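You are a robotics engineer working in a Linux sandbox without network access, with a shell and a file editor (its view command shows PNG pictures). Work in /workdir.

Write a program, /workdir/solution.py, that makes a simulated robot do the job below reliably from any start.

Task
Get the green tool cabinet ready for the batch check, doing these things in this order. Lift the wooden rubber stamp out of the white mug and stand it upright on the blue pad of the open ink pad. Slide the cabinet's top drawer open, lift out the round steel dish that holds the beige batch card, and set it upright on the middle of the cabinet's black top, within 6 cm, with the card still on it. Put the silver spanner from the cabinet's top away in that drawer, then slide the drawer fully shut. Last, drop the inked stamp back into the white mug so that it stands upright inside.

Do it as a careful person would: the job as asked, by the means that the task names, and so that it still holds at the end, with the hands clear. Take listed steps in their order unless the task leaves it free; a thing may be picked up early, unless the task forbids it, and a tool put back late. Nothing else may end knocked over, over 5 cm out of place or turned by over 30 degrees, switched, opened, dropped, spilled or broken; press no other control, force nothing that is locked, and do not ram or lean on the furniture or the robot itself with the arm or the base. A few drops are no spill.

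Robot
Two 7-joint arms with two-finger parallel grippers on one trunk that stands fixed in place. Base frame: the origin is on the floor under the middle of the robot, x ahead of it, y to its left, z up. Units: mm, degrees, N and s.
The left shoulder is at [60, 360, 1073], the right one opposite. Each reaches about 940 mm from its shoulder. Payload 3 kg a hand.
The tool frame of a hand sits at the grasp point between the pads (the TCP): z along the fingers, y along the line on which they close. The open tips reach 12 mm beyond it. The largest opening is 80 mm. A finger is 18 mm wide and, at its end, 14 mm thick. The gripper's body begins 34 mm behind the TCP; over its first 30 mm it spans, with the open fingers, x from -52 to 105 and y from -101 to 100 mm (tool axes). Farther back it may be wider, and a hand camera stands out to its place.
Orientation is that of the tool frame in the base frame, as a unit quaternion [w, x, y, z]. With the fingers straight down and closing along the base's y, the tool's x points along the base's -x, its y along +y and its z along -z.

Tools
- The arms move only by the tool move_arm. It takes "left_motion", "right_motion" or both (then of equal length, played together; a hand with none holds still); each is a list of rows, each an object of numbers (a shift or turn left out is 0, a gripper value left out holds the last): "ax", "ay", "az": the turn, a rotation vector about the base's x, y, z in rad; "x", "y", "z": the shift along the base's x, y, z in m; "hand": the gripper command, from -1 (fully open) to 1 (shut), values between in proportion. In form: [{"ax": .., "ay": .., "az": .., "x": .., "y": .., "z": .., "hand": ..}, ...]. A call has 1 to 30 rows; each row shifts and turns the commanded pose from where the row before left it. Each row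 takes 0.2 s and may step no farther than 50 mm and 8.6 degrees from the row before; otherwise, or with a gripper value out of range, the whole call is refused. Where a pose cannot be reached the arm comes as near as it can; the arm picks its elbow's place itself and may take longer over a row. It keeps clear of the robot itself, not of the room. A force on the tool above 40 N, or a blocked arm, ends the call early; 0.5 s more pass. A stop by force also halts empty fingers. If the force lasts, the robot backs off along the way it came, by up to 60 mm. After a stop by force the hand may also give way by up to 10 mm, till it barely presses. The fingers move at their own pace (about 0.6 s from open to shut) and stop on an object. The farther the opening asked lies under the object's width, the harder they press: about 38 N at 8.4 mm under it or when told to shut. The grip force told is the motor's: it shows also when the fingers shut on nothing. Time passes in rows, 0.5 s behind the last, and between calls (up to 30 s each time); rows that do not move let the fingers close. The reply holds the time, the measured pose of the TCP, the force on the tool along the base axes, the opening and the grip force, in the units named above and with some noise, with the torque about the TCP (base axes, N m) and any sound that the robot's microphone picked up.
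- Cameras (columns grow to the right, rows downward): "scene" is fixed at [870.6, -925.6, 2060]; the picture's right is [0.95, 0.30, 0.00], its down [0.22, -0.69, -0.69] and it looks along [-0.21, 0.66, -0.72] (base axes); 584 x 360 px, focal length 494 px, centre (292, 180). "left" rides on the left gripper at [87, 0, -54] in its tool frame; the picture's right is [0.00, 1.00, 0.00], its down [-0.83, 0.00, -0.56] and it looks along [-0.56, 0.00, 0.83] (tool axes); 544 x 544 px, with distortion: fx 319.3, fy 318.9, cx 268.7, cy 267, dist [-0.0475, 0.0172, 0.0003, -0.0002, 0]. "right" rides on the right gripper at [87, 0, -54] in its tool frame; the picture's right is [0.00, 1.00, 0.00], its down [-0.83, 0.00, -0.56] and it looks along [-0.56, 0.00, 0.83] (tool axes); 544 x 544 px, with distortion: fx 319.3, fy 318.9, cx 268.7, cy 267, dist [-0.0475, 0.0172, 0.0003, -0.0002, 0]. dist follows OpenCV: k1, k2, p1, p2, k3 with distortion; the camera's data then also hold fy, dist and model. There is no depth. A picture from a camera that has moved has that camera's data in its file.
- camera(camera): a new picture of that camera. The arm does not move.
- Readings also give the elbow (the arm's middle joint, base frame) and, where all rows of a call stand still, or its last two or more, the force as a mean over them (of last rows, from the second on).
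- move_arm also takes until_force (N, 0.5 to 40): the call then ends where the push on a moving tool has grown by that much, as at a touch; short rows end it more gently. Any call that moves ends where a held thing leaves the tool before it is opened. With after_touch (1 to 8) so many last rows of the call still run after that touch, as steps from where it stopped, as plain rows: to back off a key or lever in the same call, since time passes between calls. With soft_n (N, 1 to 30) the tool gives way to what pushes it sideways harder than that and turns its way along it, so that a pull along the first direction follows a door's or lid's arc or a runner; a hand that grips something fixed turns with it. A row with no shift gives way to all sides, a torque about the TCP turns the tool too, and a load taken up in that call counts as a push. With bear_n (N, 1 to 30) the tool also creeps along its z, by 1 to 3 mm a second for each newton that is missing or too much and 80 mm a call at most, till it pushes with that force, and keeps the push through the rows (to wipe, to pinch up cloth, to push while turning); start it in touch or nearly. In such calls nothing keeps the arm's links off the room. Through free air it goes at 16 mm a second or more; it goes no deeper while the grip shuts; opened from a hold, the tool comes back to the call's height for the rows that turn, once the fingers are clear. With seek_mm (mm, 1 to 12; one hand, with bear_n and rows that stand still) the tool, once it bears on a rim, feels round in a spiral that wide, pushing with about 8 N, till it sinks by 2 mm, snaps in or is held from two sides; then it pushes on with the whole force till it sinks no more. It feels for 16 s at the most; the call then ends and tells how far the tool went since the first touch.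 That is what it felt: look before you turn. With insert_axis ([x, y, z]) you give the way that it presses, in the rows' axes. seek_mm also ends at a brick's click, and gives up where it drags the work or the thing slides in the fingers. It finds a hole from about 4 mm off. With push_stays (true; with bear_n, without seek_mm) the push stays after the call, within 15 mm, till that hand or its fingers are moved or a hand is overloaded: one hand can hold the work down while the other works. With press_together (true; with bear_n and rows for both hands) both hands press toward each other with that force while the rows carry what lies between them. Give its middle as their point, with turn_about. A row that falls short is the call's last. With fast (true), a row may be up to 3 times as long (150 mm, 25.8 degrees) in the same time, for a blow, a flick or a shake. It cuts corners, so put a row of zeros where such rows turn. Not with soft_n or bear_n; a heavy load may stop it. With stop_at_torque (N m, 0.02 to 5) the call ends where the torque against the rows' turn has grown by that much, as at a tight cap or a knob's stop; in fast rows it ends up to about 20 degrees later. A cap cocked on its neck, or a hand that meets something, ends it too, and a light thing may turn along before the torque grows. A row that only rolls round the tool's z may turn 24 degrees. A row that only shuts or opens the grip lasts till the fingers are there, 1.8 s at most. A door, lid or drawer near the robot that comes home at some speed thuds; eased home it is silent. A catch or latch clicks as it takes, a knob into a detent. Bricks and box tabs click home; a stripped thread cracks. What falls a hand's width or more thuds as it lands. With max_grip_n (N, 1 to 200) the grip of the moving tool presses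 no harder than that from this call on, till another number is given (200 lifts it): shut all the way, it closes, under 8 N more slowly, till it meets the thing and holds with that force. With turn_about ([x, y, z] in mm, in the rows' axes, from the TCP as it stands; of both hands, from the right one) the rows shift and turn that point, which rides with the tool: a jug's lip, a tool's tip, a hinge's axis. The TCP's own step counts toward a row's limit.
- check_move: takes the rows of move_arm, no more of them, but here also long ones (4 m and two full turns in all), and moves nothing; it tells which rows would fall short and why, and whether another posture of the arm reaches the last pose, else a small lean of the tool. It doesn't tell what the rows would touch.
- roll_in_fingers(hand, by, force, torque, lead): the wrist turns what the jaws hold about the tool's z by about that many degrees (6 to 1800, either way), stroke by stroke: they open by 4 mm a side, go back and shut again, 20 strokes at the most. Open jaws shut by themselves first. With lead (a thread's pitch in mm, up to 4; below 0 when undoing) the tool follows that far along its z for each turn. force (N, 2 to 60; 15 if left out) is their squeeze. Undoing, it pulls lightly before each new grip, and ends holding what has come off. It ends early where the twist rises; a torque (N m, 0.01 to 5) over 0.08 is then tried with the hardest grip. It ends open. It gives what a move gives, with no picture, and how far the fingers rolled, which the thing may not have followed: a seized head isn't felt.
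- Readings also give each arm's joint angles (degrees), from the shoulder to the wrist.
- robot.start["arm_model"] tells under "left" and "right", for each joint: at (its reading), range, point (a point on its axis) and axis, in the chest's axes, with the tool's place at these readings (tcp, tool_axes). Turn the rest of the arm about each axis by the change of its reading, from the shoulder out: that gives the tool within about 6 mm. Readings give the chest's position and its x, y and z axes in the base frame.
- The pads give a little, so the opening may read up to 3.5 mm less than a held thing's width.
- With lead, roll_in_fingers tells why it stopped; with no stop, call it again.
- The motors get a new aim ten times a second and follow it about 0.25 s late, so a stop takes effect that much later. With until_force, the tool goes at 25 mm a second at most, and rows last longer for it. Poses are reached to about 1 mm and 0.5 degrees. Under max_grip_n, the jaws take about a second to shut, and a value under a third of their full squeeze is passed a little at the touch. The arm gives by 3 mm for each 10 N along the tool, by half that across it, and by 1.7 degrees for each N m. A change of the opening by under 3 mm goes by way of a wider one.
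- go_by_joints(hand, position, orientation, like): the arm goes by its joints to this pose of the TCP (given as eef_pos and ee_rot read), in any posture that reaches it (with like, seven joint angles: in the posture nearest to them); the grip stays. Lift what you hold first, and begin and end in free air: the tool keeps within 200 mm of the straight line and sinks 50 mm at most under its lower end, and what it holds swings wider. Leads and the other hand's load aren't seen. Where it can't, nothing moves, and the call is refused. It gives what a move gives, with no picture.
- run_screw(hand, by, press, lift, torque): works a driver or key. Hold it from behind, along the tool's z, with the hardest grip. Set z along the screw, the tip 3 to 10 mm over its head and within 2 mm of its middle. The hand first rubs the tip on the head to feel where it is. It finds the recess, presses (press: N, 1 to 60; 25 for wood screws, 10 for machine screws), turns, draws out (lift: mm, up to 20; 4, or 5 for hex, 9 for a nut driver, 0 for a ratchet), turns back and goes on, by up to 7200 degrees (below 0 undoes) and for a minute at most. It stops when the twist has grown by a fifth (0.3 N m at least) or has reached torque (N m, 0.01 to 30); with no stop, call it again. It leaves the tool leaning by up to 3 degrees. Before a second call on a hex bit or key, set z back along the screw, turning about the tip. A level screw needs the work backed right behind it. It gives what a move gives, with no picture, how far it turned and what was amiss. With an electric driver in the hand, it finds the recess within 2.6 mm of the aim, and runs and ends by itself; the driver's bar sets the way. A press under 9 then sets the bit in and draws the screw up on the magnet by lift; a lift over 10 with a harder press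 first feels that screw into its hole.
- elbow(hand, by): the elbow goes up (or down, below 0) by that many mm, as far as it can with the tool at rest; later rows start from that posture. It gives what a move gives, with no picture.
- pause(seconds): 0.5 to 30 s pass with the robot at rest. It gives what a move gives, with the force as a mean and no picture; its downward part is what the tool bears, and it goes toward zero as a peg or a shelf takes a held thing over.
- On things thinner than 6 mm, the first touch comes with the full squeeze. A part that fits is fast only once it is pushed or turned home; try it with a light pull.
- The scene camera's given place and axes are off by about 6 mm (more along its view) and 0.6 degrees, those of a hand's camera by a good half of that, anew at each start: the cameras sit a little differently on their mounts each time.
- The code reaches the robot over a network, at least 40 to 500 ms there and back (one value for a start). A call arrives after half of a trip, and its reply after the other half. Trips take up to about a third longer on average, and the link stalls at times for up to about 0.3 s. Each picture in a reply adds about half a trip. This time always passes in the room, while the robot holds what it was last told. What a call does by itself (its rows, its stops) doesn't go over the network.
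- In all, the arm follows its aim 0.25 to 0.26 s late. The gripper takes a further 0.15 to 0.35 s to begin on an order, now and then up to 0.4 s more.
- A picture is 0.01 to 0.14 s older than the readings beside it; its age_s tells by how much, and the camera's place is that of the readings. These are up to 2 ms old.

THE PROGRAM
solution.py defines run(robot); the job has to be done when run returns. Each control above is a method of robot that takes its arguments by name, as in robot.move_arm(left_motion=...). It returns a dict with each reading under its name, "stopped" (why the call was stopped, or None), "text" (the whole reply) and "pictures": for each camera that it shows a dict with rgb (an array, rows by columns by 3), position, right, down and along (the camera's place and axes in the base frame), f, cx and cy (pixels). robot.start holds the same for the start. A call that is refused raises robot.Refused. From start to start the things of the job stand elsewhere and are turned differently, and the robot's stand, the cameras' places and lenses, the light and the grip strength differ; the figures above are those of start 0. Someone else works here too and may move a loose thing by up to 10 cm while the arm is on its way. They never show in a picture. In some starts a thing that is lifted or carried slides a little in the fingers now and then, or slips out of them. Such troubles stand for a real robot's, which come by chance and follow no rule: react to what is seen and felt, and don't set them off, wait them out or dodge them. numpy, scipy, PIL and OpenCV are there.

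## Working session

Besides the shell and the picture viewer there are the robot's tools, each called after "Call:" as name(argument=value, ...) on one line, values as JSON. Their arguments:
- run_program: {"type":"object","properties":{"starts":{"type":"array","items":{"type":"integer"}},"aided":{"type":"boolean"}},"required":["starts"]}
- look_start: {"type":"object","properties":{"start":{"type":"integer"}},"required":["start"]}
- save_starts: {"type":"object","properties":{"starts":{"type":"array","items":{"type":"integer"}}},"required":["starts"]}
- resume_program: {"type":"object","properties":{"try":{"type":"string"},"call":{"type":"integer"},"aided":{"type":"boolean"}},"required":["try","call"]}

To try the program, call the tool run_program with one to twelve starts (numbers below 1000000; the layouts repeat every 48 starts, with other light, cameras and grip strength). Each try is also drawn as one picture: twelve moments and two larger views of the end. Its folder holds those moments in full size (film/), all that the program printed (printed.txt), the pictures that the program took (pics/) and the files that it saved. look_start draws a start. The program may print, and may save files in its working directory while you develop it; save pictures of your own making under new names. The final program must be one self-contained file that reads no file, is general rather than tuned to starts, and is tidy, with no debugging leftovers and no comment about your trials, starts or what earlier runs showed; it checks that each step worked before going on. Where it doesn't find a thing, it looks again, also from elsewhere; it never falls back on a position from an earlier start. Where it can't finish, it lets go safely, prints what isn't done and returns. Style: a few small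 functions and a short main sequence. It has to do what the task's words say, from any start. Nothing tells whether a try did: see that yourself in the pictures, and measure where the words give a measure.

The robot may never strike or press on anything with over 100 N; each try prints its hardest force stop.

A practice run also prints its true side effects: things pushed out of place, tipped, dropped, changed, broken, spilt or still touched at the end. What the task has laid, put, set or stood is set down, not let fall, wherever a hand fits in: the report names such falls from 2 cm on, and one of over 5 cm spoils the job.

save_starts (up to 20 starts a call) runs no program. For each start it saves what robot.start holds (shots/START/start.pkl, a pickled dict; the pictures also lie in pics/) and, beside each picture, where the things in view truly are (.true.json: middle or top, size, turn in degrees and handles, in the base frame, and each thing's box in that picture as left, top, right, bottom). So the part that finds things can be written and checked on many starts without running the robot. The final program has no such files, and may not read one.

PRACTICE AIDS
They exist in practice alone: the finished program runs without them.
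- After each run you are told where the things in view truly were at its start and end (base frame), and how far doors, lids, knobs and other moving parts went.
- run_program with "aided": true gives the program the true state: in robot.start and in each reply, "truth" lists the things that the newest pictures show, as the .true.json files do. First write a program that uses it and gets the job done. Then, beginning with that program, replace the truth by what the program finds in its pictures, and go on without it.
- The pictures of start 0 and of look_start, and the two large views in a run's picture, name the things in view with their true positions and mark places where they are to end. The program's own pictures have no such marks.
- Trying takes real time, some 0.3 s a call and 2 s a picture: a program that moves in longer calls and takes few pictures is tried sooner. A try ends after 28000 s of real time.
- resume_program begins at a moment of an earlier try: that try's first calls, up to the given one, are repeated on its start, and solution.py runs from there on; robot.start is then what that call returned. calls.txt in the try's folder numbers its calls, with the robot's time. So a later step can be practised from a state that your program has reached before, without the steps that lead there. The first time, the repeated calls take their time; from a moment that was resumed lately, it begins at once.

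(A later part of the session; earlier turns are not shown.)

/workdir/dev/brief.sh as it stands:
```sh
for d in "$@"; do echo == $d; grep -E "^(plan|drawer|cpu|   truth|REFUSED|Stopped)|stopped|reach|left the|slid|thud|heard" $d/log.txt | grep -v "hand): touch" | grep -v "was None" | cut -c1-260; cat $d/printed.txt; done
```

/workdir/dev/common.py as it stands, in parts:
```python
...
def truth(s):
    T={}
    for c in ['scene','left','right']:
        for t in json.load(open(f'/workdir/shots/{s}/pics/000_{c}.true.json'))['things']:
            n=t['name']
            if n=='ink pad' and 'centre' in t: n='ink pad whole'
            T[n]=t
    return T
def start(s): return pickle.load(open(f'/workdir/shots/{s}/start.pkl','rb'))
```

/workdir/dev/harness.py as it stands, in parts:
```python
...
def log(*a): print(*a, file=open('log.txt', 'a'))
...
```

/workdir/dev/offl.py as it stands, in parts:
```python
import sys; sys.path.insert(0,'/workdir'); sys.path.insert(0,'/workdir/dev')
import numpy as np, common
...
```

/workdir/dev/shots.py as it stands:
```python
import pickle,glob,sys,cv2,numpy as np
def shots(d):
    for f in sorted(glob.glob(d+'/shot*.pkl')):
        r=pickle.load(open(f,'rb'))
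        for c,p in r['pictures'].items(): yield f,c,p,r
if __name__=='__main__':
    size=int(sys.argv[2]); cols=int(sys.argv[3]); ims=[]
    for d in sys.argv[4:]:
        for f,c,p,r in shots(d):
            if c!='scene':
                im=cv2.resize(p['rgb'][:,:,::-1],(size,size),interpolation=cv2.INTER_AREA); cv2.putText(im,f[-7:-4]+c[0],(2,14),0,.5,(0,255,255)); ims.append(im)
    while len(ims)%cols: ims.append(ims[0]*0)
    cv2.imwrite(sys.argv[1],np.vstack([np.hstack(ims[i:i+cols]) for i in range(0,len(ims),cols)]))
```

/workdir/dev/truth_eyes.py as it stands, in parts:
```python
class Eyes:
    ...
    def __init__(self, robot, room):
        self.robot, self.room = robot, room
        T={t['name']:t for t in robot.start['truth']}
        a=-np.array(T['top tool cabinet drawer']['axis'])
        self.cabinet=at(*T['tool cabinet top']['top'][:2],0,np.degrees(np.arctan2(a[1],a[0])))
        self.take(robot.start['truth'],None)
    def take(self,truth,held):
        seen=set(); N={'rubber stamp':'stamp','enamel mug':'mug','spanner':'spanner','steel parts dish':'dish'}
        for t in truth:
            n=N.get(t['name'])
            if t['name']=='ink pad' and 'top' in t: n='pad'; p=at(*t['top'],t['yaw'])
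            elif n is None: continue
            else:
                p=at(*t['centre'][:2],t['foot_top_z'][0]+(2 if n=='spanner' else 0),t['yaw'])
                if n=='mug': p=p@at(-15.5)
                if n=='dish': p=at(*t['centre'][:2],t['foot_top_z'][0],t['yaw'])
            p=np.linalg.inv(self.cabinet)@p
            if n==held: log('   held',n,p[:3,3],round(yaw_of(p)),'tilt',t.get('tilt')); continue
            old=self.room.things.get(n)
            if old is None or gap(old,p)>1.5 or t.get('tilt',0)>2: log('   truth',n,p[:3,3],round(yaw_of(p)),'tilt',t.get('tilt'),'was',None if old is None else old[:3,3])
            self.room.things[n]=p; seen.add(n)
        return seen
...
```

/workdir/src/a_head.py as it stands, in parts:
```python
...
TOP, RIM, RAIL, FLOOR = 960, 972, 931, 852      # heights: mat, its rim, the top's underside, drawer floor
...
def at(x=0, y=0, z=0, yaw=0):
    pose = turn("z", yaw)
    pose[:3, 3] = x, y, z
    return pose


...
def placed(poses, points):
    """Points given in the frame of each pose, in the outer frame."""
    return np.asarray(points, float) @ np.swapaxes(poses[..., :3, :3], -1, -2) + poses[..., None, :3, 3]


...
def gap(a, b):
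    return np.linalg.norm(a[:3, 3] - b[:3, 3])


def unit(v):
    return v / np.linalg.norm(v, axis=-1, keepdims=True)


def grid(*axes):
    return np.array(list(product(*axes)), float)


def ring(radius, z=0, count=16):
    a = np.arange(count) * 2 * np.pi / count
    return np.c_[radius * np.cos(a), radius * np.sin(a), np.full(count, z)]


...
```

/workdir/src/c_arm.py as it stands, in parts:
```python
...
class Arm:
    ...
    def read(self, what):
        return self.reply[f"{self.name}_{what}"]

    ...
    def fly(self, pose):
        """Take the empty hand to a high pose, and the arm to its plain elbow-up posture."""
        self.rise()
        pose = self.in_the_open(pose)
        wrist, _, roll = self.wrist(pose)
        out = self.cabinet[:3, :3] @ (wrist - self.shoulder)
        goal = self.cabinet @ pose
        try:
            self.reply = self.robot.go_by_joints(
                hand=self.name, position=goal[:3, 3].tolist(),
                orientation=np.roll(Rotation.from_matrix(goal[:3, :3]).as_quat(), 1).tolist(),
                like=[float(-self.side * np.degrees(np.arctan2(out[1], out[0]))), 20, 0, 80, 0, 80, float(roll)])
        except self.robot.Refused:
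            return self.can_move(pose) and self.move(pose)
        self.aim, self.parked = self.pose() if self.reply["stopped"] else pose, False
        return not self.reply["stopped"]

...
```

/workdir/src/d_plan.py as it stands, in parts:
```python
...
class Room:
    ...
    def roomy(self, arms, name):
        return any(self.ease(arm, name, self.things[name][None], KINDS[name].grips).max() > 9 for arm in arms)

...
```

```bash
cd /workdir; sed -i 's/(plan|drawer|cpu|/(plan|shove|/' dev/brief.sh; sh dev/brief.sh runs/012_* | cut -c1-210 | grep -v "^plan.* [1-3][0-9]\.[0-9] "
```

```text
== runs/012_start10
#10 18.1 L move 7  [ 717.7  414.7 1112.8] F [ 0.2 -0.2  0.2] w 0.2 q [-2 19 -3 87  1 74 39] stopped in row 7 (left hand): the held thing left the tool; the commanded pose is now the measured one
   truth stamp [ -63.6 -162.6  964. ] 0 tilt 0 was [ -67.9 -164.   964. ]
   truth stamp [-80.6 224.9 974. ] -8 tilt 0 was [-79.1 224.9 974.5]
shove 55.14407187451354 right [-352.5  -80.   914. ] [ 0.  0. -1.] [-72.1   0.    0. ]
plan dish 4.3 left
#61 126.9 L move 13  [ 298.6  390.8 1046. ] F [-0.4 -0.9  0.2] w 0.1 q [  3 -24 -13 146   2 100  33] stopped in row 12 (left hand): the held thing left the tool; the commanded pose is now the measured one
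   truth dish [-367.7  144.2  852. ] -99 tilt 0 was [-369.8  163.3  852. ]
plan dish 6.7 left
   truth dish [-159.1 -219.9  960. ] 174 tilt 0 was [-169.8 -210.1  972.3]
   truth mug [ -62.2 -159.5  960. ] -1 tilt 0 was [ -67.8 -164.   960. ]
   truth dish [-159.1 -287.8  960. ] 145 tilt 0 was [-159.1 -219.9  960. ]
   truth dish [  3.5  -2.1 960. ] 1 tilt 0 was [  1.5  -0.8 966.4]
shove 52.0 right [-516.3 -160.   921.3] [ 0.4  0.  -0.9] [249.3   0.    0. ]
== runs/012_start18
plan stamp 4.0 left
shove 50.37899589538574 left [-356.2  -40.   914. ] [ 0.  0. -1.] [-209.8    0.     0. ]
   truth dish [  0.   1. 960.] -156 tilt 0 was [  0.1  -0.3 968.6]
plan spanner -inf None
shove 44.24615478515625 left [-211.   -30.   976.1] [ 0.7  0.  -0.7] [50.  0.  0.]
   truth spanner [-150.  -32.  960.] 88 tilt 1 was [-201.  -30.  960.]
#98 170.4 L move 12  [465.6   1.2 877.7] F [-0.5  0.  -0.4] w 0.0 q [  27   17   14  129   -6   35 -134] stopped in row 12 (left hand): the held thing left the tool; the commanded pose is now the measured one
   truth spanner [-403.    1.  852.] 5 tilt 1 was [-150.  -32.  960.]
shove 56.0 left [-655.7  -80.   921.3] [ 0.4  0.  -0.9] [388.7   0.    0. ]
plan stamp 4.0 left
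#118 213.0 L move 6  [ 820.   154.3 1113.3] F [0.1 0.2 0.6] w 0.2 q [16 47 -1 44  1 81 -4] stopped in row 6 (left hand): the held thing left the tool; the commanded pose is now the measured one
   truth stamp [-49. 158. 974.] 97 tilt 0 was [-50. 153. 974.]
plan stamp 4.0 left
   truth stamp [-137.   -1.  960.] 29 tilt 0 was [-140.6   -0.8  967.5]
== runs/012_start19
shove 60.0 right [-355.5    0.   914. ] [ 0.  0. -1.] [-210.5    0.     0. ]
   truth dish [  0.7   2.1 960. ] 0 tilt 0 was [  0.4  -0.3 964.4]
   truth spanner [-402.3    0.7  852. ] 0 tilt 1 was [-402.8   -0.7  852.6]
shove 58.0 left [-658.3  -40.   921.3] [ 0.4  0.  -0.9] [391.3   0.    0. ]
   truth stamp [ -69.3 -118.8  964. ] 0 tilt 0 was [ -68.1 -119.8  964.7]
== runs/012_start20
plan stamp -223.2 right
plan stamp -223.2 right
plan relay stamp 4.0 right
   truth stamp [-111.7    0.   960. ] 0 tilt 0 was [-110.9   -0.6  961.6]
   truth stamp [125.9 138.6 974. ] 55 tilt 0 was [124.7 139.4 979. ]
shove 54.0 right [-353.8 -120.   914. ] [ 0.  0. -1.] [-212.2    0.     0. ]
   truth dish [  0.    1.4 960. ] 20 tilt 0 was [  0.6  -0.8 965. ]
   truth spanner [-400.9    0.7  852. ] 1 tilt 1 was [-402.6    0.6  852.5]
shove 48.0 right [-656.  -240.   921.3] [ 0.4  0.  -0.9] [389.   0.   0.]
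plan stamp -139.5 left
   truth stamp [-109.6  178.9  960. ] 1 tilt 0 was [-109.2  179.3  958.5]
plan stamp 4.0 right
   truth stamp [ -70.7 -168.3  964. ] -75 tilt 0 was [ -69.1 -169.1  963.6]
== runs/012_start24
plan stamp -140.3 right
#11 24.7 R move 9  [ 677.3   42.4 1120.7] F [ 0.1 -1.1  0.5] w 0.3 q [ 34  20   2  94 -28  43  52] heard: thud stopped in row 9 (right hand): the held thing left the tool; the commanded pose is now the measured
   truth stamp [ 12.  -44.5 941. ] -179 tilt 108 was [ -67.9 -237.6  964. ]
   truth stamp [ 12.  -44.5 941. ] -179 tilt 108 was [ 12.  -44.5 941. ]
   truth stamp [ 14.1 -45.3 941. ] -179 tilt 108 was [ 12.  -44.5 941. ]
   truth stamp [ 14.1 -45.3 941. ] -179 tilt 108 was [ 14.1 -45.3 941. ]
   truth stamp [ 13.4 -46.  941. ] -179 tilt 108 was [ 14.1 -45.3 941. ]
   truth stamp [ 13.4 -46.  941. ] -179 tilt 108 was [ 13.4 -46.  941. ]
   truth stamp [ 13.4 -46.  941. ] -179 tilt 108 was [ 13.4 -46.  941. ]
   truth stamp [ 13.4 -46.  941. ] -179 tilt 108 was [ 13.4 -46.  941. ]
   truth stamp [ 13.4 -46.  941. ] -180 tilt 108 was [ 13.4 -46.  941. ]
   truth stamp [ 13.4 -46.  941. ] -180 tilt 108 was [ 13.4 -46.  941. ]
   truth stamp [ 12. -46. 941.] -180 tilt 108 was [ 13.4 -46.  941. ]
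   truth stamp [ 12. -46. 941.] -180 tilt 108 was [ 12. -46. 941.]
   truth stamp [ 12.7 -46.7 941. ] -180 tilt 108 was [ 12. -46. 941.]
   truth stamp [ 12.7 -46.7 941. ] -180 tilt 108 was [ 12.7 -46.7 941. ]
   truth stamp [ 12.  -47.4 941. ] -180 tilt 108 was [ 12.7 -46.7 941. ]
Stopped: the stamp didn't get there. Not done: stand the stamp on the ink pad; open the top drawer; set the dish on the middle of the top; put the spanner in the drawer; shut the drawer; put the stamp back in t
== runs/012_start25
plan stamp -153.2 right
#10 17.5 R move 7  [ 720.4 -300.3 1111.2] F [ 0.3 -0.2  0.2] w 0.3 q [ 5 20  1 86  0 74  5] stopped in row 7 (right hand): the held thing left the tool; the commanded pose is now the measured one
plan stamp -153.2 right
#23 36.1 R move 10  [ 707.7   -9.2 1121.2] F [ 0.5 -0.4  0.4] w 0.2 q [26 38  4 55 -3 87 30] heard: thud
#25 37.1 R move 1  [ 708.    -8.6 1120.4] F [-0.2  0.4 -0.9] w 0.2 q [26 38  4 55 -3 87 29] stopped in row 1 (right hand): the held thing left the tool; the commanded pose is now the measured one
   truth stamp [-124.  -45.  959.] -18 tilt 89 was [ -97. -200.  964.]
   truth stamp [-124.  -45.  959.] -18 tilt 89 was [-124.  -45.  959.]
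   truth stamp [-124.  -45.  959.] -18 tilt 89 was [-124.  -45.  959.]
   truth stamp [-124.  -45.  959.] -18 tilt 89 was [-124.  -45.  959.]
   truth stamp [-124.  -45.  959.] -18 tilt 89 was [-124.  -45.  959.]
   truth stamp [-124.  -45.  959.] -18 tilt 89 was [-124.  -45.  959.]
   truth stamp [-124.  -45.  959.] -18 tilt 89 was [-124.  -45.  959.]
   truth stamp [-124.  -45.  959.] -18 tilt 89 was [-124.  -45.  959.]
   truth stamp [-124.  -45.  959.] -18 tilt 89 was [-124.  -45.  959.]
   truth stamp [-124.  -45.  959.] -18 tilt 89 was [-124.  -45.  959.]
   truth stamp [-124.  -45.  959.] -18 tilt 89 was [-124.  -45.  959.]
   truth stamp [-124.  -45.  959.] -18 tilt 89 was [-124.  -45.  959.]
   truth stamp [-124.  -45.  959.] -18 tilt 89 was [-124.  -45.  959.]
Stopped: the stamp didn't get there. Not done: stand the stamp on the ink pad; open the top drawer; set the dish on the middle of the top; put the spanner in the drawer; shut the drawer; put the stamp back in t
== runs/012_start29
   truth stamp [151.3 138.6 974. ] 30 tilt 0 was [151.3 138.8 972.2]
plan dish -inf None
plan dish -inf None
Stopped: the dish or its place is out of my reach. Not done: set the dish on the middle of the top; put the spanner in the drawer; shut the drawer; put the stamp back in the mug
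== runs/012_start31
plan stamp 4.0 left
   truth stamp [-139.   30.  960.] 0 tilt 0 was [-139.6   29.5  961.3]
   truth stamp [ 52. 280. 974.] 0 tilt 0 was [ 51.7 282.8 975. ]
shove 50.90195274353027 left [-355.7    0.   914. ] [ 0.  0. -1.] [-210.3    0.     0. ]
#66 126.8 L move 13  [ 427.    85.7 1036.6] F [-0.5  0.5  0.7] w 0.1 q [ 44 -18  -5 147 -19  40 -36] stopped in row 12 (left hand): the held thing left the tool; the commanded pose is now the measured one
   truth dish [-346.  136.  852.] -31 tilt 0 was [-338.  138.  852.]
   truth dish [ -1.   0. 960.] -87 tilt 0 was [  0.1  -0.6 969.2]
#97 178.3 L move 21  [ 563.9   -8.7 1082.3] F [-0.2 -1.8  0.4] w 0.0 q [ 41  13  -6 100   1  67 -23] stopped in row 15 (left hand): the held thing left the tool; the commanded pose is now the measured one
   truth spanner [-196.   46.  960.] -94 tilt 1 was [  0. 120. 960.]
plan spanner -inf None
shove 31.19730020081338 left [-206.    46.7  976.1] [ 0.7 -0.  -0.7] [49.9 -3.5  0. ]
   truth spanner [-152.   43.  960.] -87 tilt 1 was [-196.   46.  960.]
   truth spanner [-400.    0.  852.] 1 tilt 1 was [-400.9   -1.2  852.3]
shove 38.811968090630046 right [-655.9  120.   921.3] [ 0.4  0.  -0.9] [388.9   0.    0. ]
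plan stamp 4.0 left
== runs/012_start37
plan stamp -5.4 right
shove 51.19727325439453 left [-355.8    0.   914. ] [ 0.  0. -1.] [-210.2    0.     0. ]
   truth dish [  0.   3. 960.] -176 tilt 0 was [  0.3   0.5 964.1]
plan spanner -14.8 right
plan spanner -14.8 right
plan spanner -inf None
plan spanner -inf None
Stopped: the spanner or its place is out of my reach. Not done: put the spanner in the drawer; shut the drawer; put the stamp back in the mug
== runs/012_start7
plan stamp -0.0 left
   truth stamp [-37. 185. 974.] -24 tilt 0 was [-38.1 185.4 977.7]
shove 57.83775972905465 left [-356.7  -40.   914. ] [ 0.  0. -1.] [-209.3    0.     0. ]
   truth dish [  1.   4. 960.] 21 tilt 0 was [  0.8   0.3 964. ]
shove 58.0 right [-655.    40.   921.3] [ 0.4  0.  -0.9] [388.   0.   0.]
plan stamp 0.5 left
#117 207.1 L move 6  [ 779.5   19.5 1052.4] F [ 0.3 -0.2  2.4] w 0.2 q [ 28  36  -2  77 -14  46  35] stopped in row 6 (left hand): the held thing left the tool; the commanded pose is now the measured one
   truth stamp [-141.  -30.  960.] 0 tilt 0 was [-37. 185. 974.]
```

```bash
cd /workdir; grep -v "  off" runs/012_start10/log.txt | sed -n '/^#59 /,/^#97 /p' | cut -c1-170 | sed 's/q \[[^]]*\]//'; cat runs/012_start10/printed.txt; python - <<'E'
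import sys; sys.path.insert(0,'dev')
from shots import *
import glob,re
from scipy.spatial.transform import Rotation as Ro
N={'rubber stamp':'stamp','spanner':'spanner','steel parts dish':'dish'}
for d in sorted(glob.glob('runs/01[012]*')):
    out=[]
    L=open(d+'/log.txt').read()
    for f,c,p,r in shots(d):
        n=int(f[-7:-4])
        m=re.search(r'#%d camera \w+\n(?:   truth.*\n)*   held (\w+)'%n,L)
        if not m: continue
        w=re.findall(r'#%d .* w ([\d.]+)'%(n-1),L)
        C=np.stack([p['right'],p['down'],p['along']],1); M=np.array([[0,1,0],[-.8273,0,-.5617],[-.5617,0,.8273]]).T
        T=C@M.T; tcp=p['position']-T@[87,0,-54]
        for t in r['truth']:
            if N.get(t['name'])==m.group(1):
                q=t['handles'][0] if m.group(1)=='stamp' else t['centre']
                out.append('%s%s t%d w%s'%(m.group(1)[:2],np.round((q-tcp)@T).astype(int).tolist(),t['tilt'],w[0] if w else ''))
    print(d[5:],' | '.join(out).replace(', ',','))
E
```

```text
#59 122.5 L move 6 4 [300.3 389.9 884.5] F [1.3 0.4 1.5] w 23.6 
#60 123.9 L move 1  [300.4 390.4 884.5] F [-0.2  1.3  4.8] w 5.4 
#61 126.9 L move 13  [ 298.6  390.8 1046. ] F [-0.4 -0.9  0.2] w 0.1  stopped in row 12 (left hand): the held thing left the tool; the comm
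#62 128.3 L move 1  [ 299.   390.9 1044.9] F [ 0.4  0.4 -0.6] w 24.0 
#63 129.5 L move 2  [ 300.9  389.5 1098.7] F [0.1 1.  0.3] w 24.0 
#64 camera scene
   truth dish [-367.7  144.2  852. ] -99 tilt 0 was [-369.8  163.3  852. ]
plan dish 6.7 left
plan relay dish 14.7 right
#65 147.3 L move 3  [ 300.1  388.6 1219.5] F [-0.2 -0.3 -0.9] w 24.0 
#66 149.4 L go_b 0  [ 495.5  562.5 1349.5] F [ 0.8  0.2 -0.7] w 24.0 
#67 152.6 R go_b 0  [ 361.7  377.2 1219.8] F [-0.6  1.2  0.5] w 0.1 
#68 154.2 R move 1  [ 362.3  377.4 1220.1] F [-0.2 -0.2  0.1] w 24.1 
#69 155.6 R move 3  [ 364.3  382.  1105.4] F [ 0.1 -0.8  0.5] w 24.1 
#70 camera right
#71 159.0 R move 11  [339.6 425.4 906.8] F [ 0.4 -0.2 -0.3] w 24.1 
#72 161.0 R move 6 4 [338.7 425.2 882.7] F [-0.7  0.2  0.1] w 24.1 
#73 162.4 R move 1  [338.2 425.1 883.1] F [-1.1  0.   0.9] w 3.9 
#74 165.8 R move 13  [ 337.7  425.2 1100.3] F [ 1.4 -0.2 -3. ] w 3.7 
#75 170.1 R move 16  [ 690.9  256.4 1100.6] F [ 1.1  0.  -3.5] w 3.7 
#76 camera right
   held dish [-172.5 -215.  1062. ] 179 tilt 4
#77 171.5 R move 1  [ 691.   256.1 1100.8] F [-0.2  0.4 -2.6] w 3.7 
#78 174.4 R move 7  [ 690.9  258.3 1006.9] F [ 0.6 -0.3 -2.1] w 2.5 
#79 175.8 R move 5 3 [ 690.7  259.1 1002.6] F [-0.1  1.3 -1.5] w 2.5  stopped in row 3 (right hand): touch
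#80 178.0 R move 1  [ 689.5  259.6 1001.9] F [-0.1  0.3  0.2] w 23.6 
#81 179.9 R move 6  [ 690.5  259.5 1098.5] F [0.8 0.3 0. ] w 23.6 
#82 camera right
   truth dish [-159.1 -219.9  960. ] 174 tilt 0 was [-169.8 -210.1  972.3]
   truth mug [ -62.2 -159.5  960. ] -1 tilt 0 was [ -67.8 -164.   960. ]
plan dish 30.8 left
#83 187.2 R move 3  [ 666.1  233.8 1218.7] F [ 0.1  0.7 -0.1] w 23.6 
#84 190.5 R go_b 0  [ 494.6 -563.  1349.6] F [ 0.3 -0.3 -0.1] w 23.6 
#85 194.6 L go_b 0  [ 708.   255.5 1219.7] F [-0.1  0.3 -0.2] w 24.0 
#86 195.6 L move 1  [ 707.9  255.9 1219.9] F [-0.8  0.1  0.3] w 24.0 
#87 197.1 L move 3  [ 739.6  251.4 1097.6] F [ 0.4 -1.2 -0.4] w 24.0 
#88 camera left
#89 199.5 L move 6  [ 723.5  272.5 1013.3] F [-0.9  1.  -0.4] w 24.0 
#90 201.5 L move 6 4 [724.3 268.8 985.3] F [0.  0.8 0.3] w 24.0 
#91 202.7 L move 1  [724.  269.8 985.9] F [-1.9  2.7  2.4] w 3.4 
#92 205.0 L move 8  [ 723.4  267.6 1097.4] F [ 0.2 -0.1 -0.9] w 0.1 
#93 206.4 L move 1  [ 723.2  267.7 1097.4] F [ 0.6 -0.3 -0.4] w 24.2 
#94 207.4 L move 1  [ 723.2  267.6 1097.4] F [ 0.5  0.6 -0.5] w 24.2 
#95 camera scene
   truth dish [-159.1 -287.8  960. ] 145 tilt 0 was [-159.1 -219.9  960. ]
plan dish 30.8 left
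#96 213.5 L move 3  [ 714.   269.3 1217.8] F [ 0.1  0.9 -0.3] w 24.2 
#97 218.9 L go_b 0  [ 678.   305.3 1220.1] F [ 0.5 -0.4 -0.5] w 24.2 
010_start1 st[-1,0,6] t0 w29.4 | st[0,1,7] t0 w30.2 | di[0,44,29] t3 w2.9 | sp[-2,1,10] t1 w12.4 | st[0,0,6] t0 w29.9 | st[1,0,3] t0 w30.0
010_start2 st[3,0,10] t1 w29.5 | st[-1,1,7] t0 w29.9 | di[-18,43,23] t3 w4.8 | sp[-10,-2,9] t1 w13.2 | st[0,2,5] t0 w30.0 | st[2,0,4] t0 w29.9
010_start3 st[1,0,5] t0 w30.0 | di[0,-44,29] t3 w4.3 | sp[-37,0,8] t1 w12.1 | st[0,0,6] t0 w29.8
010_start5 st[1,-1,6] t0 w29.9 | st[2,1,6] t0 w29.8 | di[0,-43,28] t3 w4.1 | sp[-22,2,8] t1 w12.2 | st[-1,-1,6] t1 w30.1 | st[0,0,4] t0 w30.0
011_start0 st[7,0,7] t0 w29.8 | st[1,1,8] t0 w29.5 | di[2,-43,28] t3 w4.4 | sp[-4,1,10] t1 w12.5 | st[0,-1,7] t1 w29.6 | st[7,0,7] t0 w29.8
011_start18 st[2,0,7] t4 w30.1 | st[2,-1,8] t0 w30.1 | di[-4,45,28] t2 w3.4
011_start2 st[3,0,6] t0 w29.5 | st[6,1,8] t0 w29.3 | di[-17,42,22] t3 w4.8 | sp[-2,-2,9] t1 w12.6 | st[6,1,6] t0 w29.8 | st[0,0,7] t0 w29.3
011_start20 st[11,0,9] t5 w29.0 | st[1,0,6] t0 w29.8 | di[-1,-43,24] t3 w2.7 | sp[252,-205,117] t1 w18.3 | sp[1,-2,9] t1 w12.7
011_start29 st[1,-1,8] t0 w28.8
011_start40 
012_start10 st[1,1,8] t0 w29.9 | di[14,43,25] t4 w3.7 | di[2,-44,28] t3 w4.3 | sp[25,0,8] t1 w12.3 | st[0,0,8] t0 w29.8
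012_start18 st[1,0,7] t1 w29.9 | st[1,-1,7] t0 w30.1 | di[-8,45,32] t4 w2.5 | sp[2,-1,9] t1 w12.4 | st[2,1,12] t9 w29.4 | st[1,0,7] t0 w30.1
012_start19 st[-1,0,8] t0 w29.6 | di[2,44,27] t3 w2.8 | sp[-23,1,15] t1 w12.4 | st[1,1,8] t0 w29.9
012_start20 st[7,-1,8] t0 w29.7 | st[1,-1,12] t1 w29.3 | di[0,-42,27] t3 w2.6 | sp[2,-2,8] t0 w12.6 | st[3,-1,5] t0 w30.1 | st[7,0,5] t0 w30.0
012_start24 
012_start25 st[22,-157,144] t89 w0.2
012_start29 st[1,-1,6] t0 w29.9
012_start31 st[0,0,8] t1 w29.5 | st[6,1,8] t2 w29.6 | di[-1,43,30] t4 w3.6 | sp[-24,2,8] t1 w12.0 | st[6,0,8] t1 w29.3 | st[-1,-1,6] t0 w29.4
012_start37 st[0,0,5] t1 w29.7 | st[2,-1,7] t0 w29.7 | di[-1,-44,25] t3 w2.8
012_start7 st[5,0,7] t0 w29.4 | st[7,-1,12] t0 w29.9 | di[-14,43,25] t3 w5.1 | sp[0,0,10] t1 w12.6 | st[6,-1,7] t0 w29.8 | st[5,0,6] t0 w29.8
```

```bash
cd /workdir; ls runs/012_start10/film runs/012_start10/pics | tr '\n' ' '; python - <<'E'
import sys; sys.path.insert(0,'dev')
from shots import *
ims=[]
for f,c,p,r in shots('runs/012_start10'):
    n=int(f[-7:-4])
    if n in (76,82,88,95,100,101,102):
        im=p['rgb'][:,:,::-1]; im=cv2.resize(im,(400,400)) if c!='scene' else cv2.resize(im[60:360,200:500],(400,400))
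        cv2.putText(im,str(n),(2,14),0,.5,(0,255,255)); ims.append(im)
cv2.imwrite('/tmp/a.png',np.hstack(ims[:4]))
E
grep -A12 "^#97 " runs/012_start10/log.txt | cut -c1-150;  grep -B3 -A3 "^#92 " runs/012_start10/log.txt | cut -c1-150
```

```text
runs/012_start10/film: 00_0s.png 01_13s.png 02_32s.png 03_50s.png 04_75s.png 05_96s.png 06_127s.png 07_156s.png 08_197s.png 09_235s.png 10_287s.png 11_334s.png  runs/012_start10/pics: 000_left.json 000_left.png 000_right.json 000_right.png 000_scene.json 000_scene.png 001_scene.json 001_scene.png 007_left.json 007_left.png 016_scene.json 016_scene.png 022_left.json 022_left.png 030_left.json 030_left.png 037_left.json 037_left.png 068_scene.json 068_scene.png 073_left.json 073_left.png 082_scene.json 082_scene.png 090_right.json 090_right.png 097_right.json 097_right.png 104_right.json 104_right.png 112_left.json 112_left.png 119_scene.json 119_scene.png 125_left.json 125_left.png 132_left.json 132_left.png 138_left.json 138_left.png 139_scene.json 139_scene.png 144_left.json 144_left.png 151_left.json 151_left.png 158_left.json 158_left.png 170_scene.json 170_scene.png 176_left.json 176_left.png 183_left.json 183_left.png 189_left.json 189_left.png #97 218.9 L go_b 0  [ 678.   305.3 1220.1] F [ 0.5 -0.4 -0.5] w 24.2 q [11  2 -8 98 10 66 55]
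#98 219.9 L move 1  [ 678.   305.3 1220.2] F [ 0.4 -0.6  0.6] w 24.2 q [11  2 -8 98 10 66 54]
#99 221.4 L move 3  [ 680.4  307.7 1098.7] F [-0.4  1.6  0.2] w 24.2 q [ 11   5  -8 112  12  50  51]
      off [ 3.3 -0.2  1.1] lean 16
#100 camera left
#101 223.8 L move 6  [ 698.4  291.3 1011.9] F [0.6 0.  0.5] w 24.2 q [  5  13   0 114  13  39  51]
#102 226.1 L move 6 4 [698.4 292.9 989.1] F [-1.   0.2  1.1] w 24.0 q [  5  15   0 115  13  37  51] stopped in row 6 (left hand): touch
      off [1.3 1.  1.5] lean 16
#103 227.5 L move 1  [698.6 292.2 990.8] F [-0.5  0.   3.5] w 4.6 q [  5  15   0 115  14  36  50]
#104 229.9 L move 8  [ 699.2  291.9 1099.1] F [ 0.1  0.4 -3.6] w 4.4 q [  5   8   0 108  11  51  53]
      off [ 1.2 -0.3  1.5] lean 16
#105 235.1 L move 21  [ 699.7  579.5 1097.6] F [-1.   0.2 -3.2] w 4.3 q [ -20   37    4   59   -7  100 -106]
      off [0.8 1.3 0. ] lean 16
#90 201.5 L move 6 4 [724.3 268.8 985.3] F [0.  0.8 0.3] w 24.0 q [  13   34   -3   81   -8   77 -128]
      off [-1.  -1.2 -2.3] lean 16
#91 202.7 L move 1  [724.  269.8 985.9] F [-1.9  2.7  2.4] w 3.4 q [  13   34   -3   81   -9   77 -128]
#92 205.0 L move 8  [ 723.4  267.6 1097.4] F [ 0.2 -0.1 -0.9] w 0.1 q [  13   31   -3   69   -9   92 -130]
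      off [-2.4 -1.4 -0.2] lean 16
#93 206.4 L move 1  [ 723.2  267.7 1097.4] F [ 0.6 -0.3 -0.4] w 24.2 q [  13   31   -3   69   -9   92 -130]
#94 207.4 L move 1  [ 723.2  267.6 1097.4] F [ 0.5  0.6 -0.5] w 24.2 q [  13   31   -3   69   -9   92 -130]
```

View /tmp/a.png

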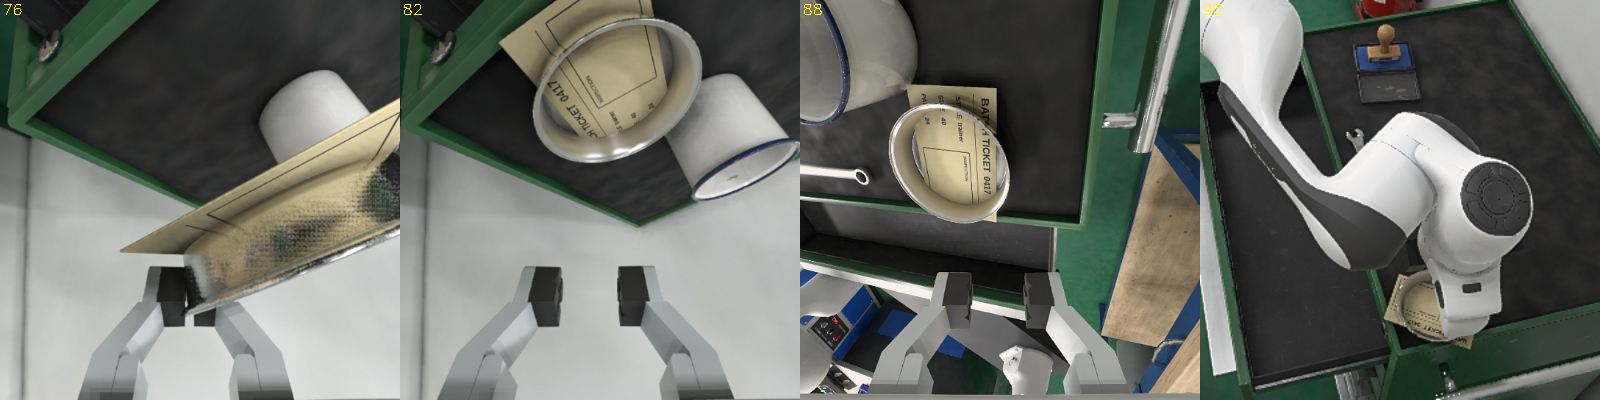

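```bash
cd /workdir
cat > dev/data.py <<'E'
import sys; sys.path.insert(0,'/workdir/dev')
import pickle,glob,json,re,numpy as np,cv2
exec(open('/workdir/src/a_head.py').read())
N={'rubber stamp':'stamp','enamel mug':'mug','spanner':'spanner','steel parts dish':'dish'}
def cab_of(T):
    T={t['name']:t for t in T}; a=-np.array(T['top tool cabinet drawer']['axis'])
    return at(*T['tool cabinet top']['top'][:2],0,np.degrees(np.arctan2(a[1],a[0])))
def poses(truth,cab):
    out={}; dr=None
    for t in truth:
        n=N.get(t['name'])
        if t['name']=='top tool cabinet drawer': dr=t['now']
        if t['name']=='ink pad' and 'top' in t: n='pad'; p=at(*t['top'],t['yaw'])
        elif n is None: continue
        elif n=='stamp':
            c=np.array(t['centre']); h=np.array(t['handles'][0]); p=at(*c,t['yaw'])
            if t['tilt']>3:
                z=unit(h-c); x=p[:3,0]-z*(z@p[:3,0])
                if abs(t['tilt']-108)<6: x=np.array([0,0,1.])-z*z[2]
                x=unit(x); p[:3,:3]=np.c_[x,np.cross(z,x),z]
            p=p@at(z=-39)
        else:
            p=at(*t['centre'][:2],t['foot_top_z'][0]+(2 if n=='spanner' else 0),t['yaw'])
            if n=='mug': p=p@at(-15.5)
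        out[n]=np.linalg.inv(cab)@p
    return out,dr
def start_shots(S=range(52)):
    import common
    for s in S:
        st=common.start(s); T=list(common.truth(s).values()); cab=cab_of(T); P,_=poses(T,cab)
        for c,p in st['pictures'].items(): yield dict(id=f's{s}{c[0]}',cam=c,pic=p,cab=cab,things=P,drawer=0,held=None,start=st,run=f's{s}')
def run_shots(pat):
    for d in sorted(glob.glob(pat)):
        L=open(d+'/log.txt').read(); fs=sorted(glob.glob(d+'/shot*.pkl')); st=pickle.load(open(fs[0],'rb')); cab=cab_of(st['truth']); known,_=poses(st['truth'],cab); drawer=0
        for f in fs[1:]:
            r=pickle.load(open(f,'rb')); n=int(f[-7:-4]); P,dr=poses(r['truth'],cab)
            m=re.search(r'#%d camera \w+\n(?:   truth.*\n)*   held (\w+)'%n,L)
            dd=re.findall(r'\ndrawer ([-\d.e]+)',L[:L.index('#%d camera'%n)]); drawer=float(dd[-1]) if dd else 0
            prior=dict(known); known.update(P)
            for c,p in r['pictures'].items(): yield dict(id=d.split('/')[-1].replace('start','')+':%d%s'%(n,c[0]),cam=c,pic=p,cab=cab,things=P,prior=prior,drawer=drawer,held=m and m.group(1),start=st,run=d)
def proj(sh,pts):
    p=sh['pic']; w=placed(sh['cab'],pts)-p['position']; c=w@np.stack([p['right'],p['down'],p['along']],1)
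    K=np.array([[p['f'],0,p['cx']],[0,p.get('fy',p['f']),p['cy']],[0,0,1]])
    px=cv2.projectPoints(c.reshape(-1,3),np.zeros(3),np.zeros(3),K,p.get('dist',np.zeros(5)))[0][:,0]
    h,w_=p['rgb'].shape[:2]; ok=(c[:,2]>20)&(px[:,0]>2)&(px[:,0]<w_-3)&(px[:,1]>2)&(px[:,1]<(h-3 if sh['cam']=='scene' else 335))&(abs(c[:,:2]).max(1)<1.1*c[:,2])
    return px,ok
E
cat > dev/col2.py <<'E'
from data import *
from collections import defaultdict
S=defaultdict(list); M=[]
for sh in run_shots('/workdir/runs/01[012]*'):
    if sh['cam']=='scene': continue
    im=cv2.GaussianBlur(sh['pic']['rgb'].astype(np.float32),(0,0),1)
    def get(pts):
        px,ok=proj(sh,pts); q=px[ok].round().astype(int); return im[q[:,1],q[:,0]]
    mat=get(grid(range(-200,201,20),range(-310,311,20),[TOP])); fl=get(grid(np.arange(-190-sh['drawer'],-260,20),range(-280,281,20),[FLOOR])) if sh['drawer']>100 else mat[:0]
    a=np.vstack([mat,fl])
    if len(a)<10: print('few',sh['id']); continue
    a=a[a.sum(1)<=np.percentile(a.sum(1),70)]; m=np.median(a,0); M.append(m)
    def add(k,v):
        if len(v):
            q=np.log((v+4)/(m+4)); S[k].append(np.c_[q.mean(1),q[:,0]-q[:,2],q[:,0]-q[:,1],q[:,1]-(q[:,0]+q[:,2])/2])
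    add('mat',mat[::5]); add('floor',fl[::3]); T=sh['things']
    add('rim',get(grid([-224,224],range(-300,301,50),[972])))
    if 'stamp' in T:
        inm='mug' in T and gap(T['mug'],T['stamp'])<20
        add('knob in mug' if inm else 'knob',get(placed(T['stamp'],ring(8,62,8))))
        if not inm: add('base',get(placed(T['stamp'],grid([-24,24],[-10,10],[12]))))
    if 'mug' in T and not sh['held']:
        add('mugwall',get(placed(T['mug'],ring(39,50,8)))); v=get(placed(T['mug'],np.vstack([ring(r,79,12) for r in (38,41,44)])))
        if len(v)==36: v=v.reshape(3,12,3); add('mugrim',v[np.argmin(v[...,0]/v[...,2],0),np.arange(12)])
    if 'pad' in T and not sh['held'] and not('stamp' in T and gap(T['pad'],T['stamp'])<30):
        add('pad',get(placed(T['pad'],grid([-35,0,35],[-18,18],[0])))); add('lid',get(placed(T['pad'],grid([-35,0,35],[58,88],[-8]))))
    if 'spanner' in T: add('spanner',get(placed(T['spanner'],grid(range(-55,56,10),[0],[6]))))
    if 'dish' in T and not sh['held']: add('card',get(placed(T['dish'],ring(15,14,8))))
np.set_printoptions(precision=2,suppress=True,linewidth=200)
print('mat rgb',np.percentile(M,[2,50,98],axis=0).round().tolist())
for k,v in S.items():
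    v=np.vstack(v); print('%-12s'%k,len(v),*[n+str(np.percentile(v[:,i],[5,25,50,75,95])) for i,n in enumerate(['L','warm','red','green'])])
E
cd dev; python col2.py
```

```text
mat rgb [[34.0, 33.0, 29.0], [50.0, 49.0, 45.0], [77.0, 75.0, 70.0]]
mat          11107 L[-0.27 -0.05  0.06  0.24  1.07] warm[-0.04 -0.01  0.    0.03  0.36] red[-0.03 -0.01  0.    0.02  0.17] green[-0.03 -0.01 -0.    0.01  0.07]
knob in mug  320 L[0.5  0.67 0.78 0.87 0.99] warm[0.52 0.61 0.65 0.66 0.69] red[0.23 0.25 0.27 0.28 0.3 ] green[0.02 0.04 0.05 0.06 0.07]
mugwall      513 L[0.25 0.76 0.91 1.12 1.3 ] warm[-0.31  0.    0.03  0.07  0.16] red[-0.07 -0.    0.01  0.03  0.08] green[-0.09 -0.    0.    0.01  0.02]
mugrim       660 L[-0.01  0.28  0.43  0.68  1.22] warm[-0.45 -0.28 -0.2  -0.08  0.02] red[-0.11 -0.06 -0.03 -0.01  0.02] green[-0.12 -0.09 -0.06 -0.03 -0.  ]
rim          1062 L[-0.52  0.27  0.58  0.93  1.14] warm[-0.13 -0.1  -0.05 -0.01  0.2 ] red[-0.51 -0.4  -0.22 -0.01  0.04] green[-0.01  0.02  0.19  0.35  0.45]
base         538 L[0.3  0.6  0.75 0.85 1.01] warm[0.52 0.63 0.66 0.7  0.76] red[0.23 0.26 0.28 0.29 0.32] green[0.02 0.04 0.05 0.07 0.08]
knob         664 L[0.6  0.74 0.84 0.93 1.07] warm[0.49 0.62 0.66 0.69 0.74] red[0.21 0.26 0.27 0.29 0.31] green[0.03 0.04 0.06 0.07 0.08]
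pad          115 L[0.57 0.65 0.69 0.74 0.82] warm[-0.94 -0.91 -0.87 -0.81 -0.71] red[-0.38 -0.36 -0.33 -0.3  -0.24] green[-0.11 -0.11 -0.1  -0.09 -0.08]
lid          105 L[0.31 0.43 0.49 0.54 0.62] warm[-0.02 -0.01  0.    0.01  0.03] red[-0.    0.01  0.01  0.02  0.03] green[-0.03 -0.02 -0.01 -0.01 -0.  ]
floor        5198 L[-0.27 -0.03  0.11  0.29  0.83] warm[-0.03 -0.01 -0.    0.01  0.04] red[-0.02 -0.    0.    0.01  0.02] green[-0.02 -0.01 -0.    0.01  0.05]
spanner      1062 L[-0.17  0.83  1.    1.15  1.32] warm[-0.06 -0.01 -0.    0.01  0.05] red[-0.03 -0.02 -0.01 -0.    0.01] green[-0.02  0.    0.01  0.02  0.04]
card         457 L[1.08 1.19 1.27 1.35 1.46] warm[-0.01  0.25  0.27  0.29  0.3 ] red[-0.03  0.05  0.06  0.07  0.08] green[0.02 0.07 0.07 0.08 0.09]
```

```bash
cd /workdir/dev; cat > fing.py <<'E'
from data import *
ims=[];acc=[]
for sh in start_shots():
    if sh['cam']=='scene': continue
    p=sh['pic']; K=np.array([[p['f'],0,p['cx']],[0,p['fy'],p['cy']],[0,0,1]]); K0=np.array([[320.,0,272],[0,320,272],[0,0,1]])
    acc.append(cv2.undistort(p['rgb'][:,:,::-1],K,p['dist'],None,K0))
acc=np.array(acc); np.save('/tmp/fing.npy',acc[:,320:])
med=np.median(acc,0).astype(np.uint8)
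rows=[cv2.resize(np.hstack([a[335:470,40:170],a[335:470,374:504]]),None,fx=2.5,fy=2.5,interpolation=cv2.INTER_CUBIC) for a in [med,acc[0],acc[7],acc[20],acc[41],acc[66]]]
cv2.imwrite('/tmp/a.png',np.vstack([np.hstack(rows[i:i+2]) for i in (0,2,4)]))
E
python fing.py
```

```text
(no output)
```

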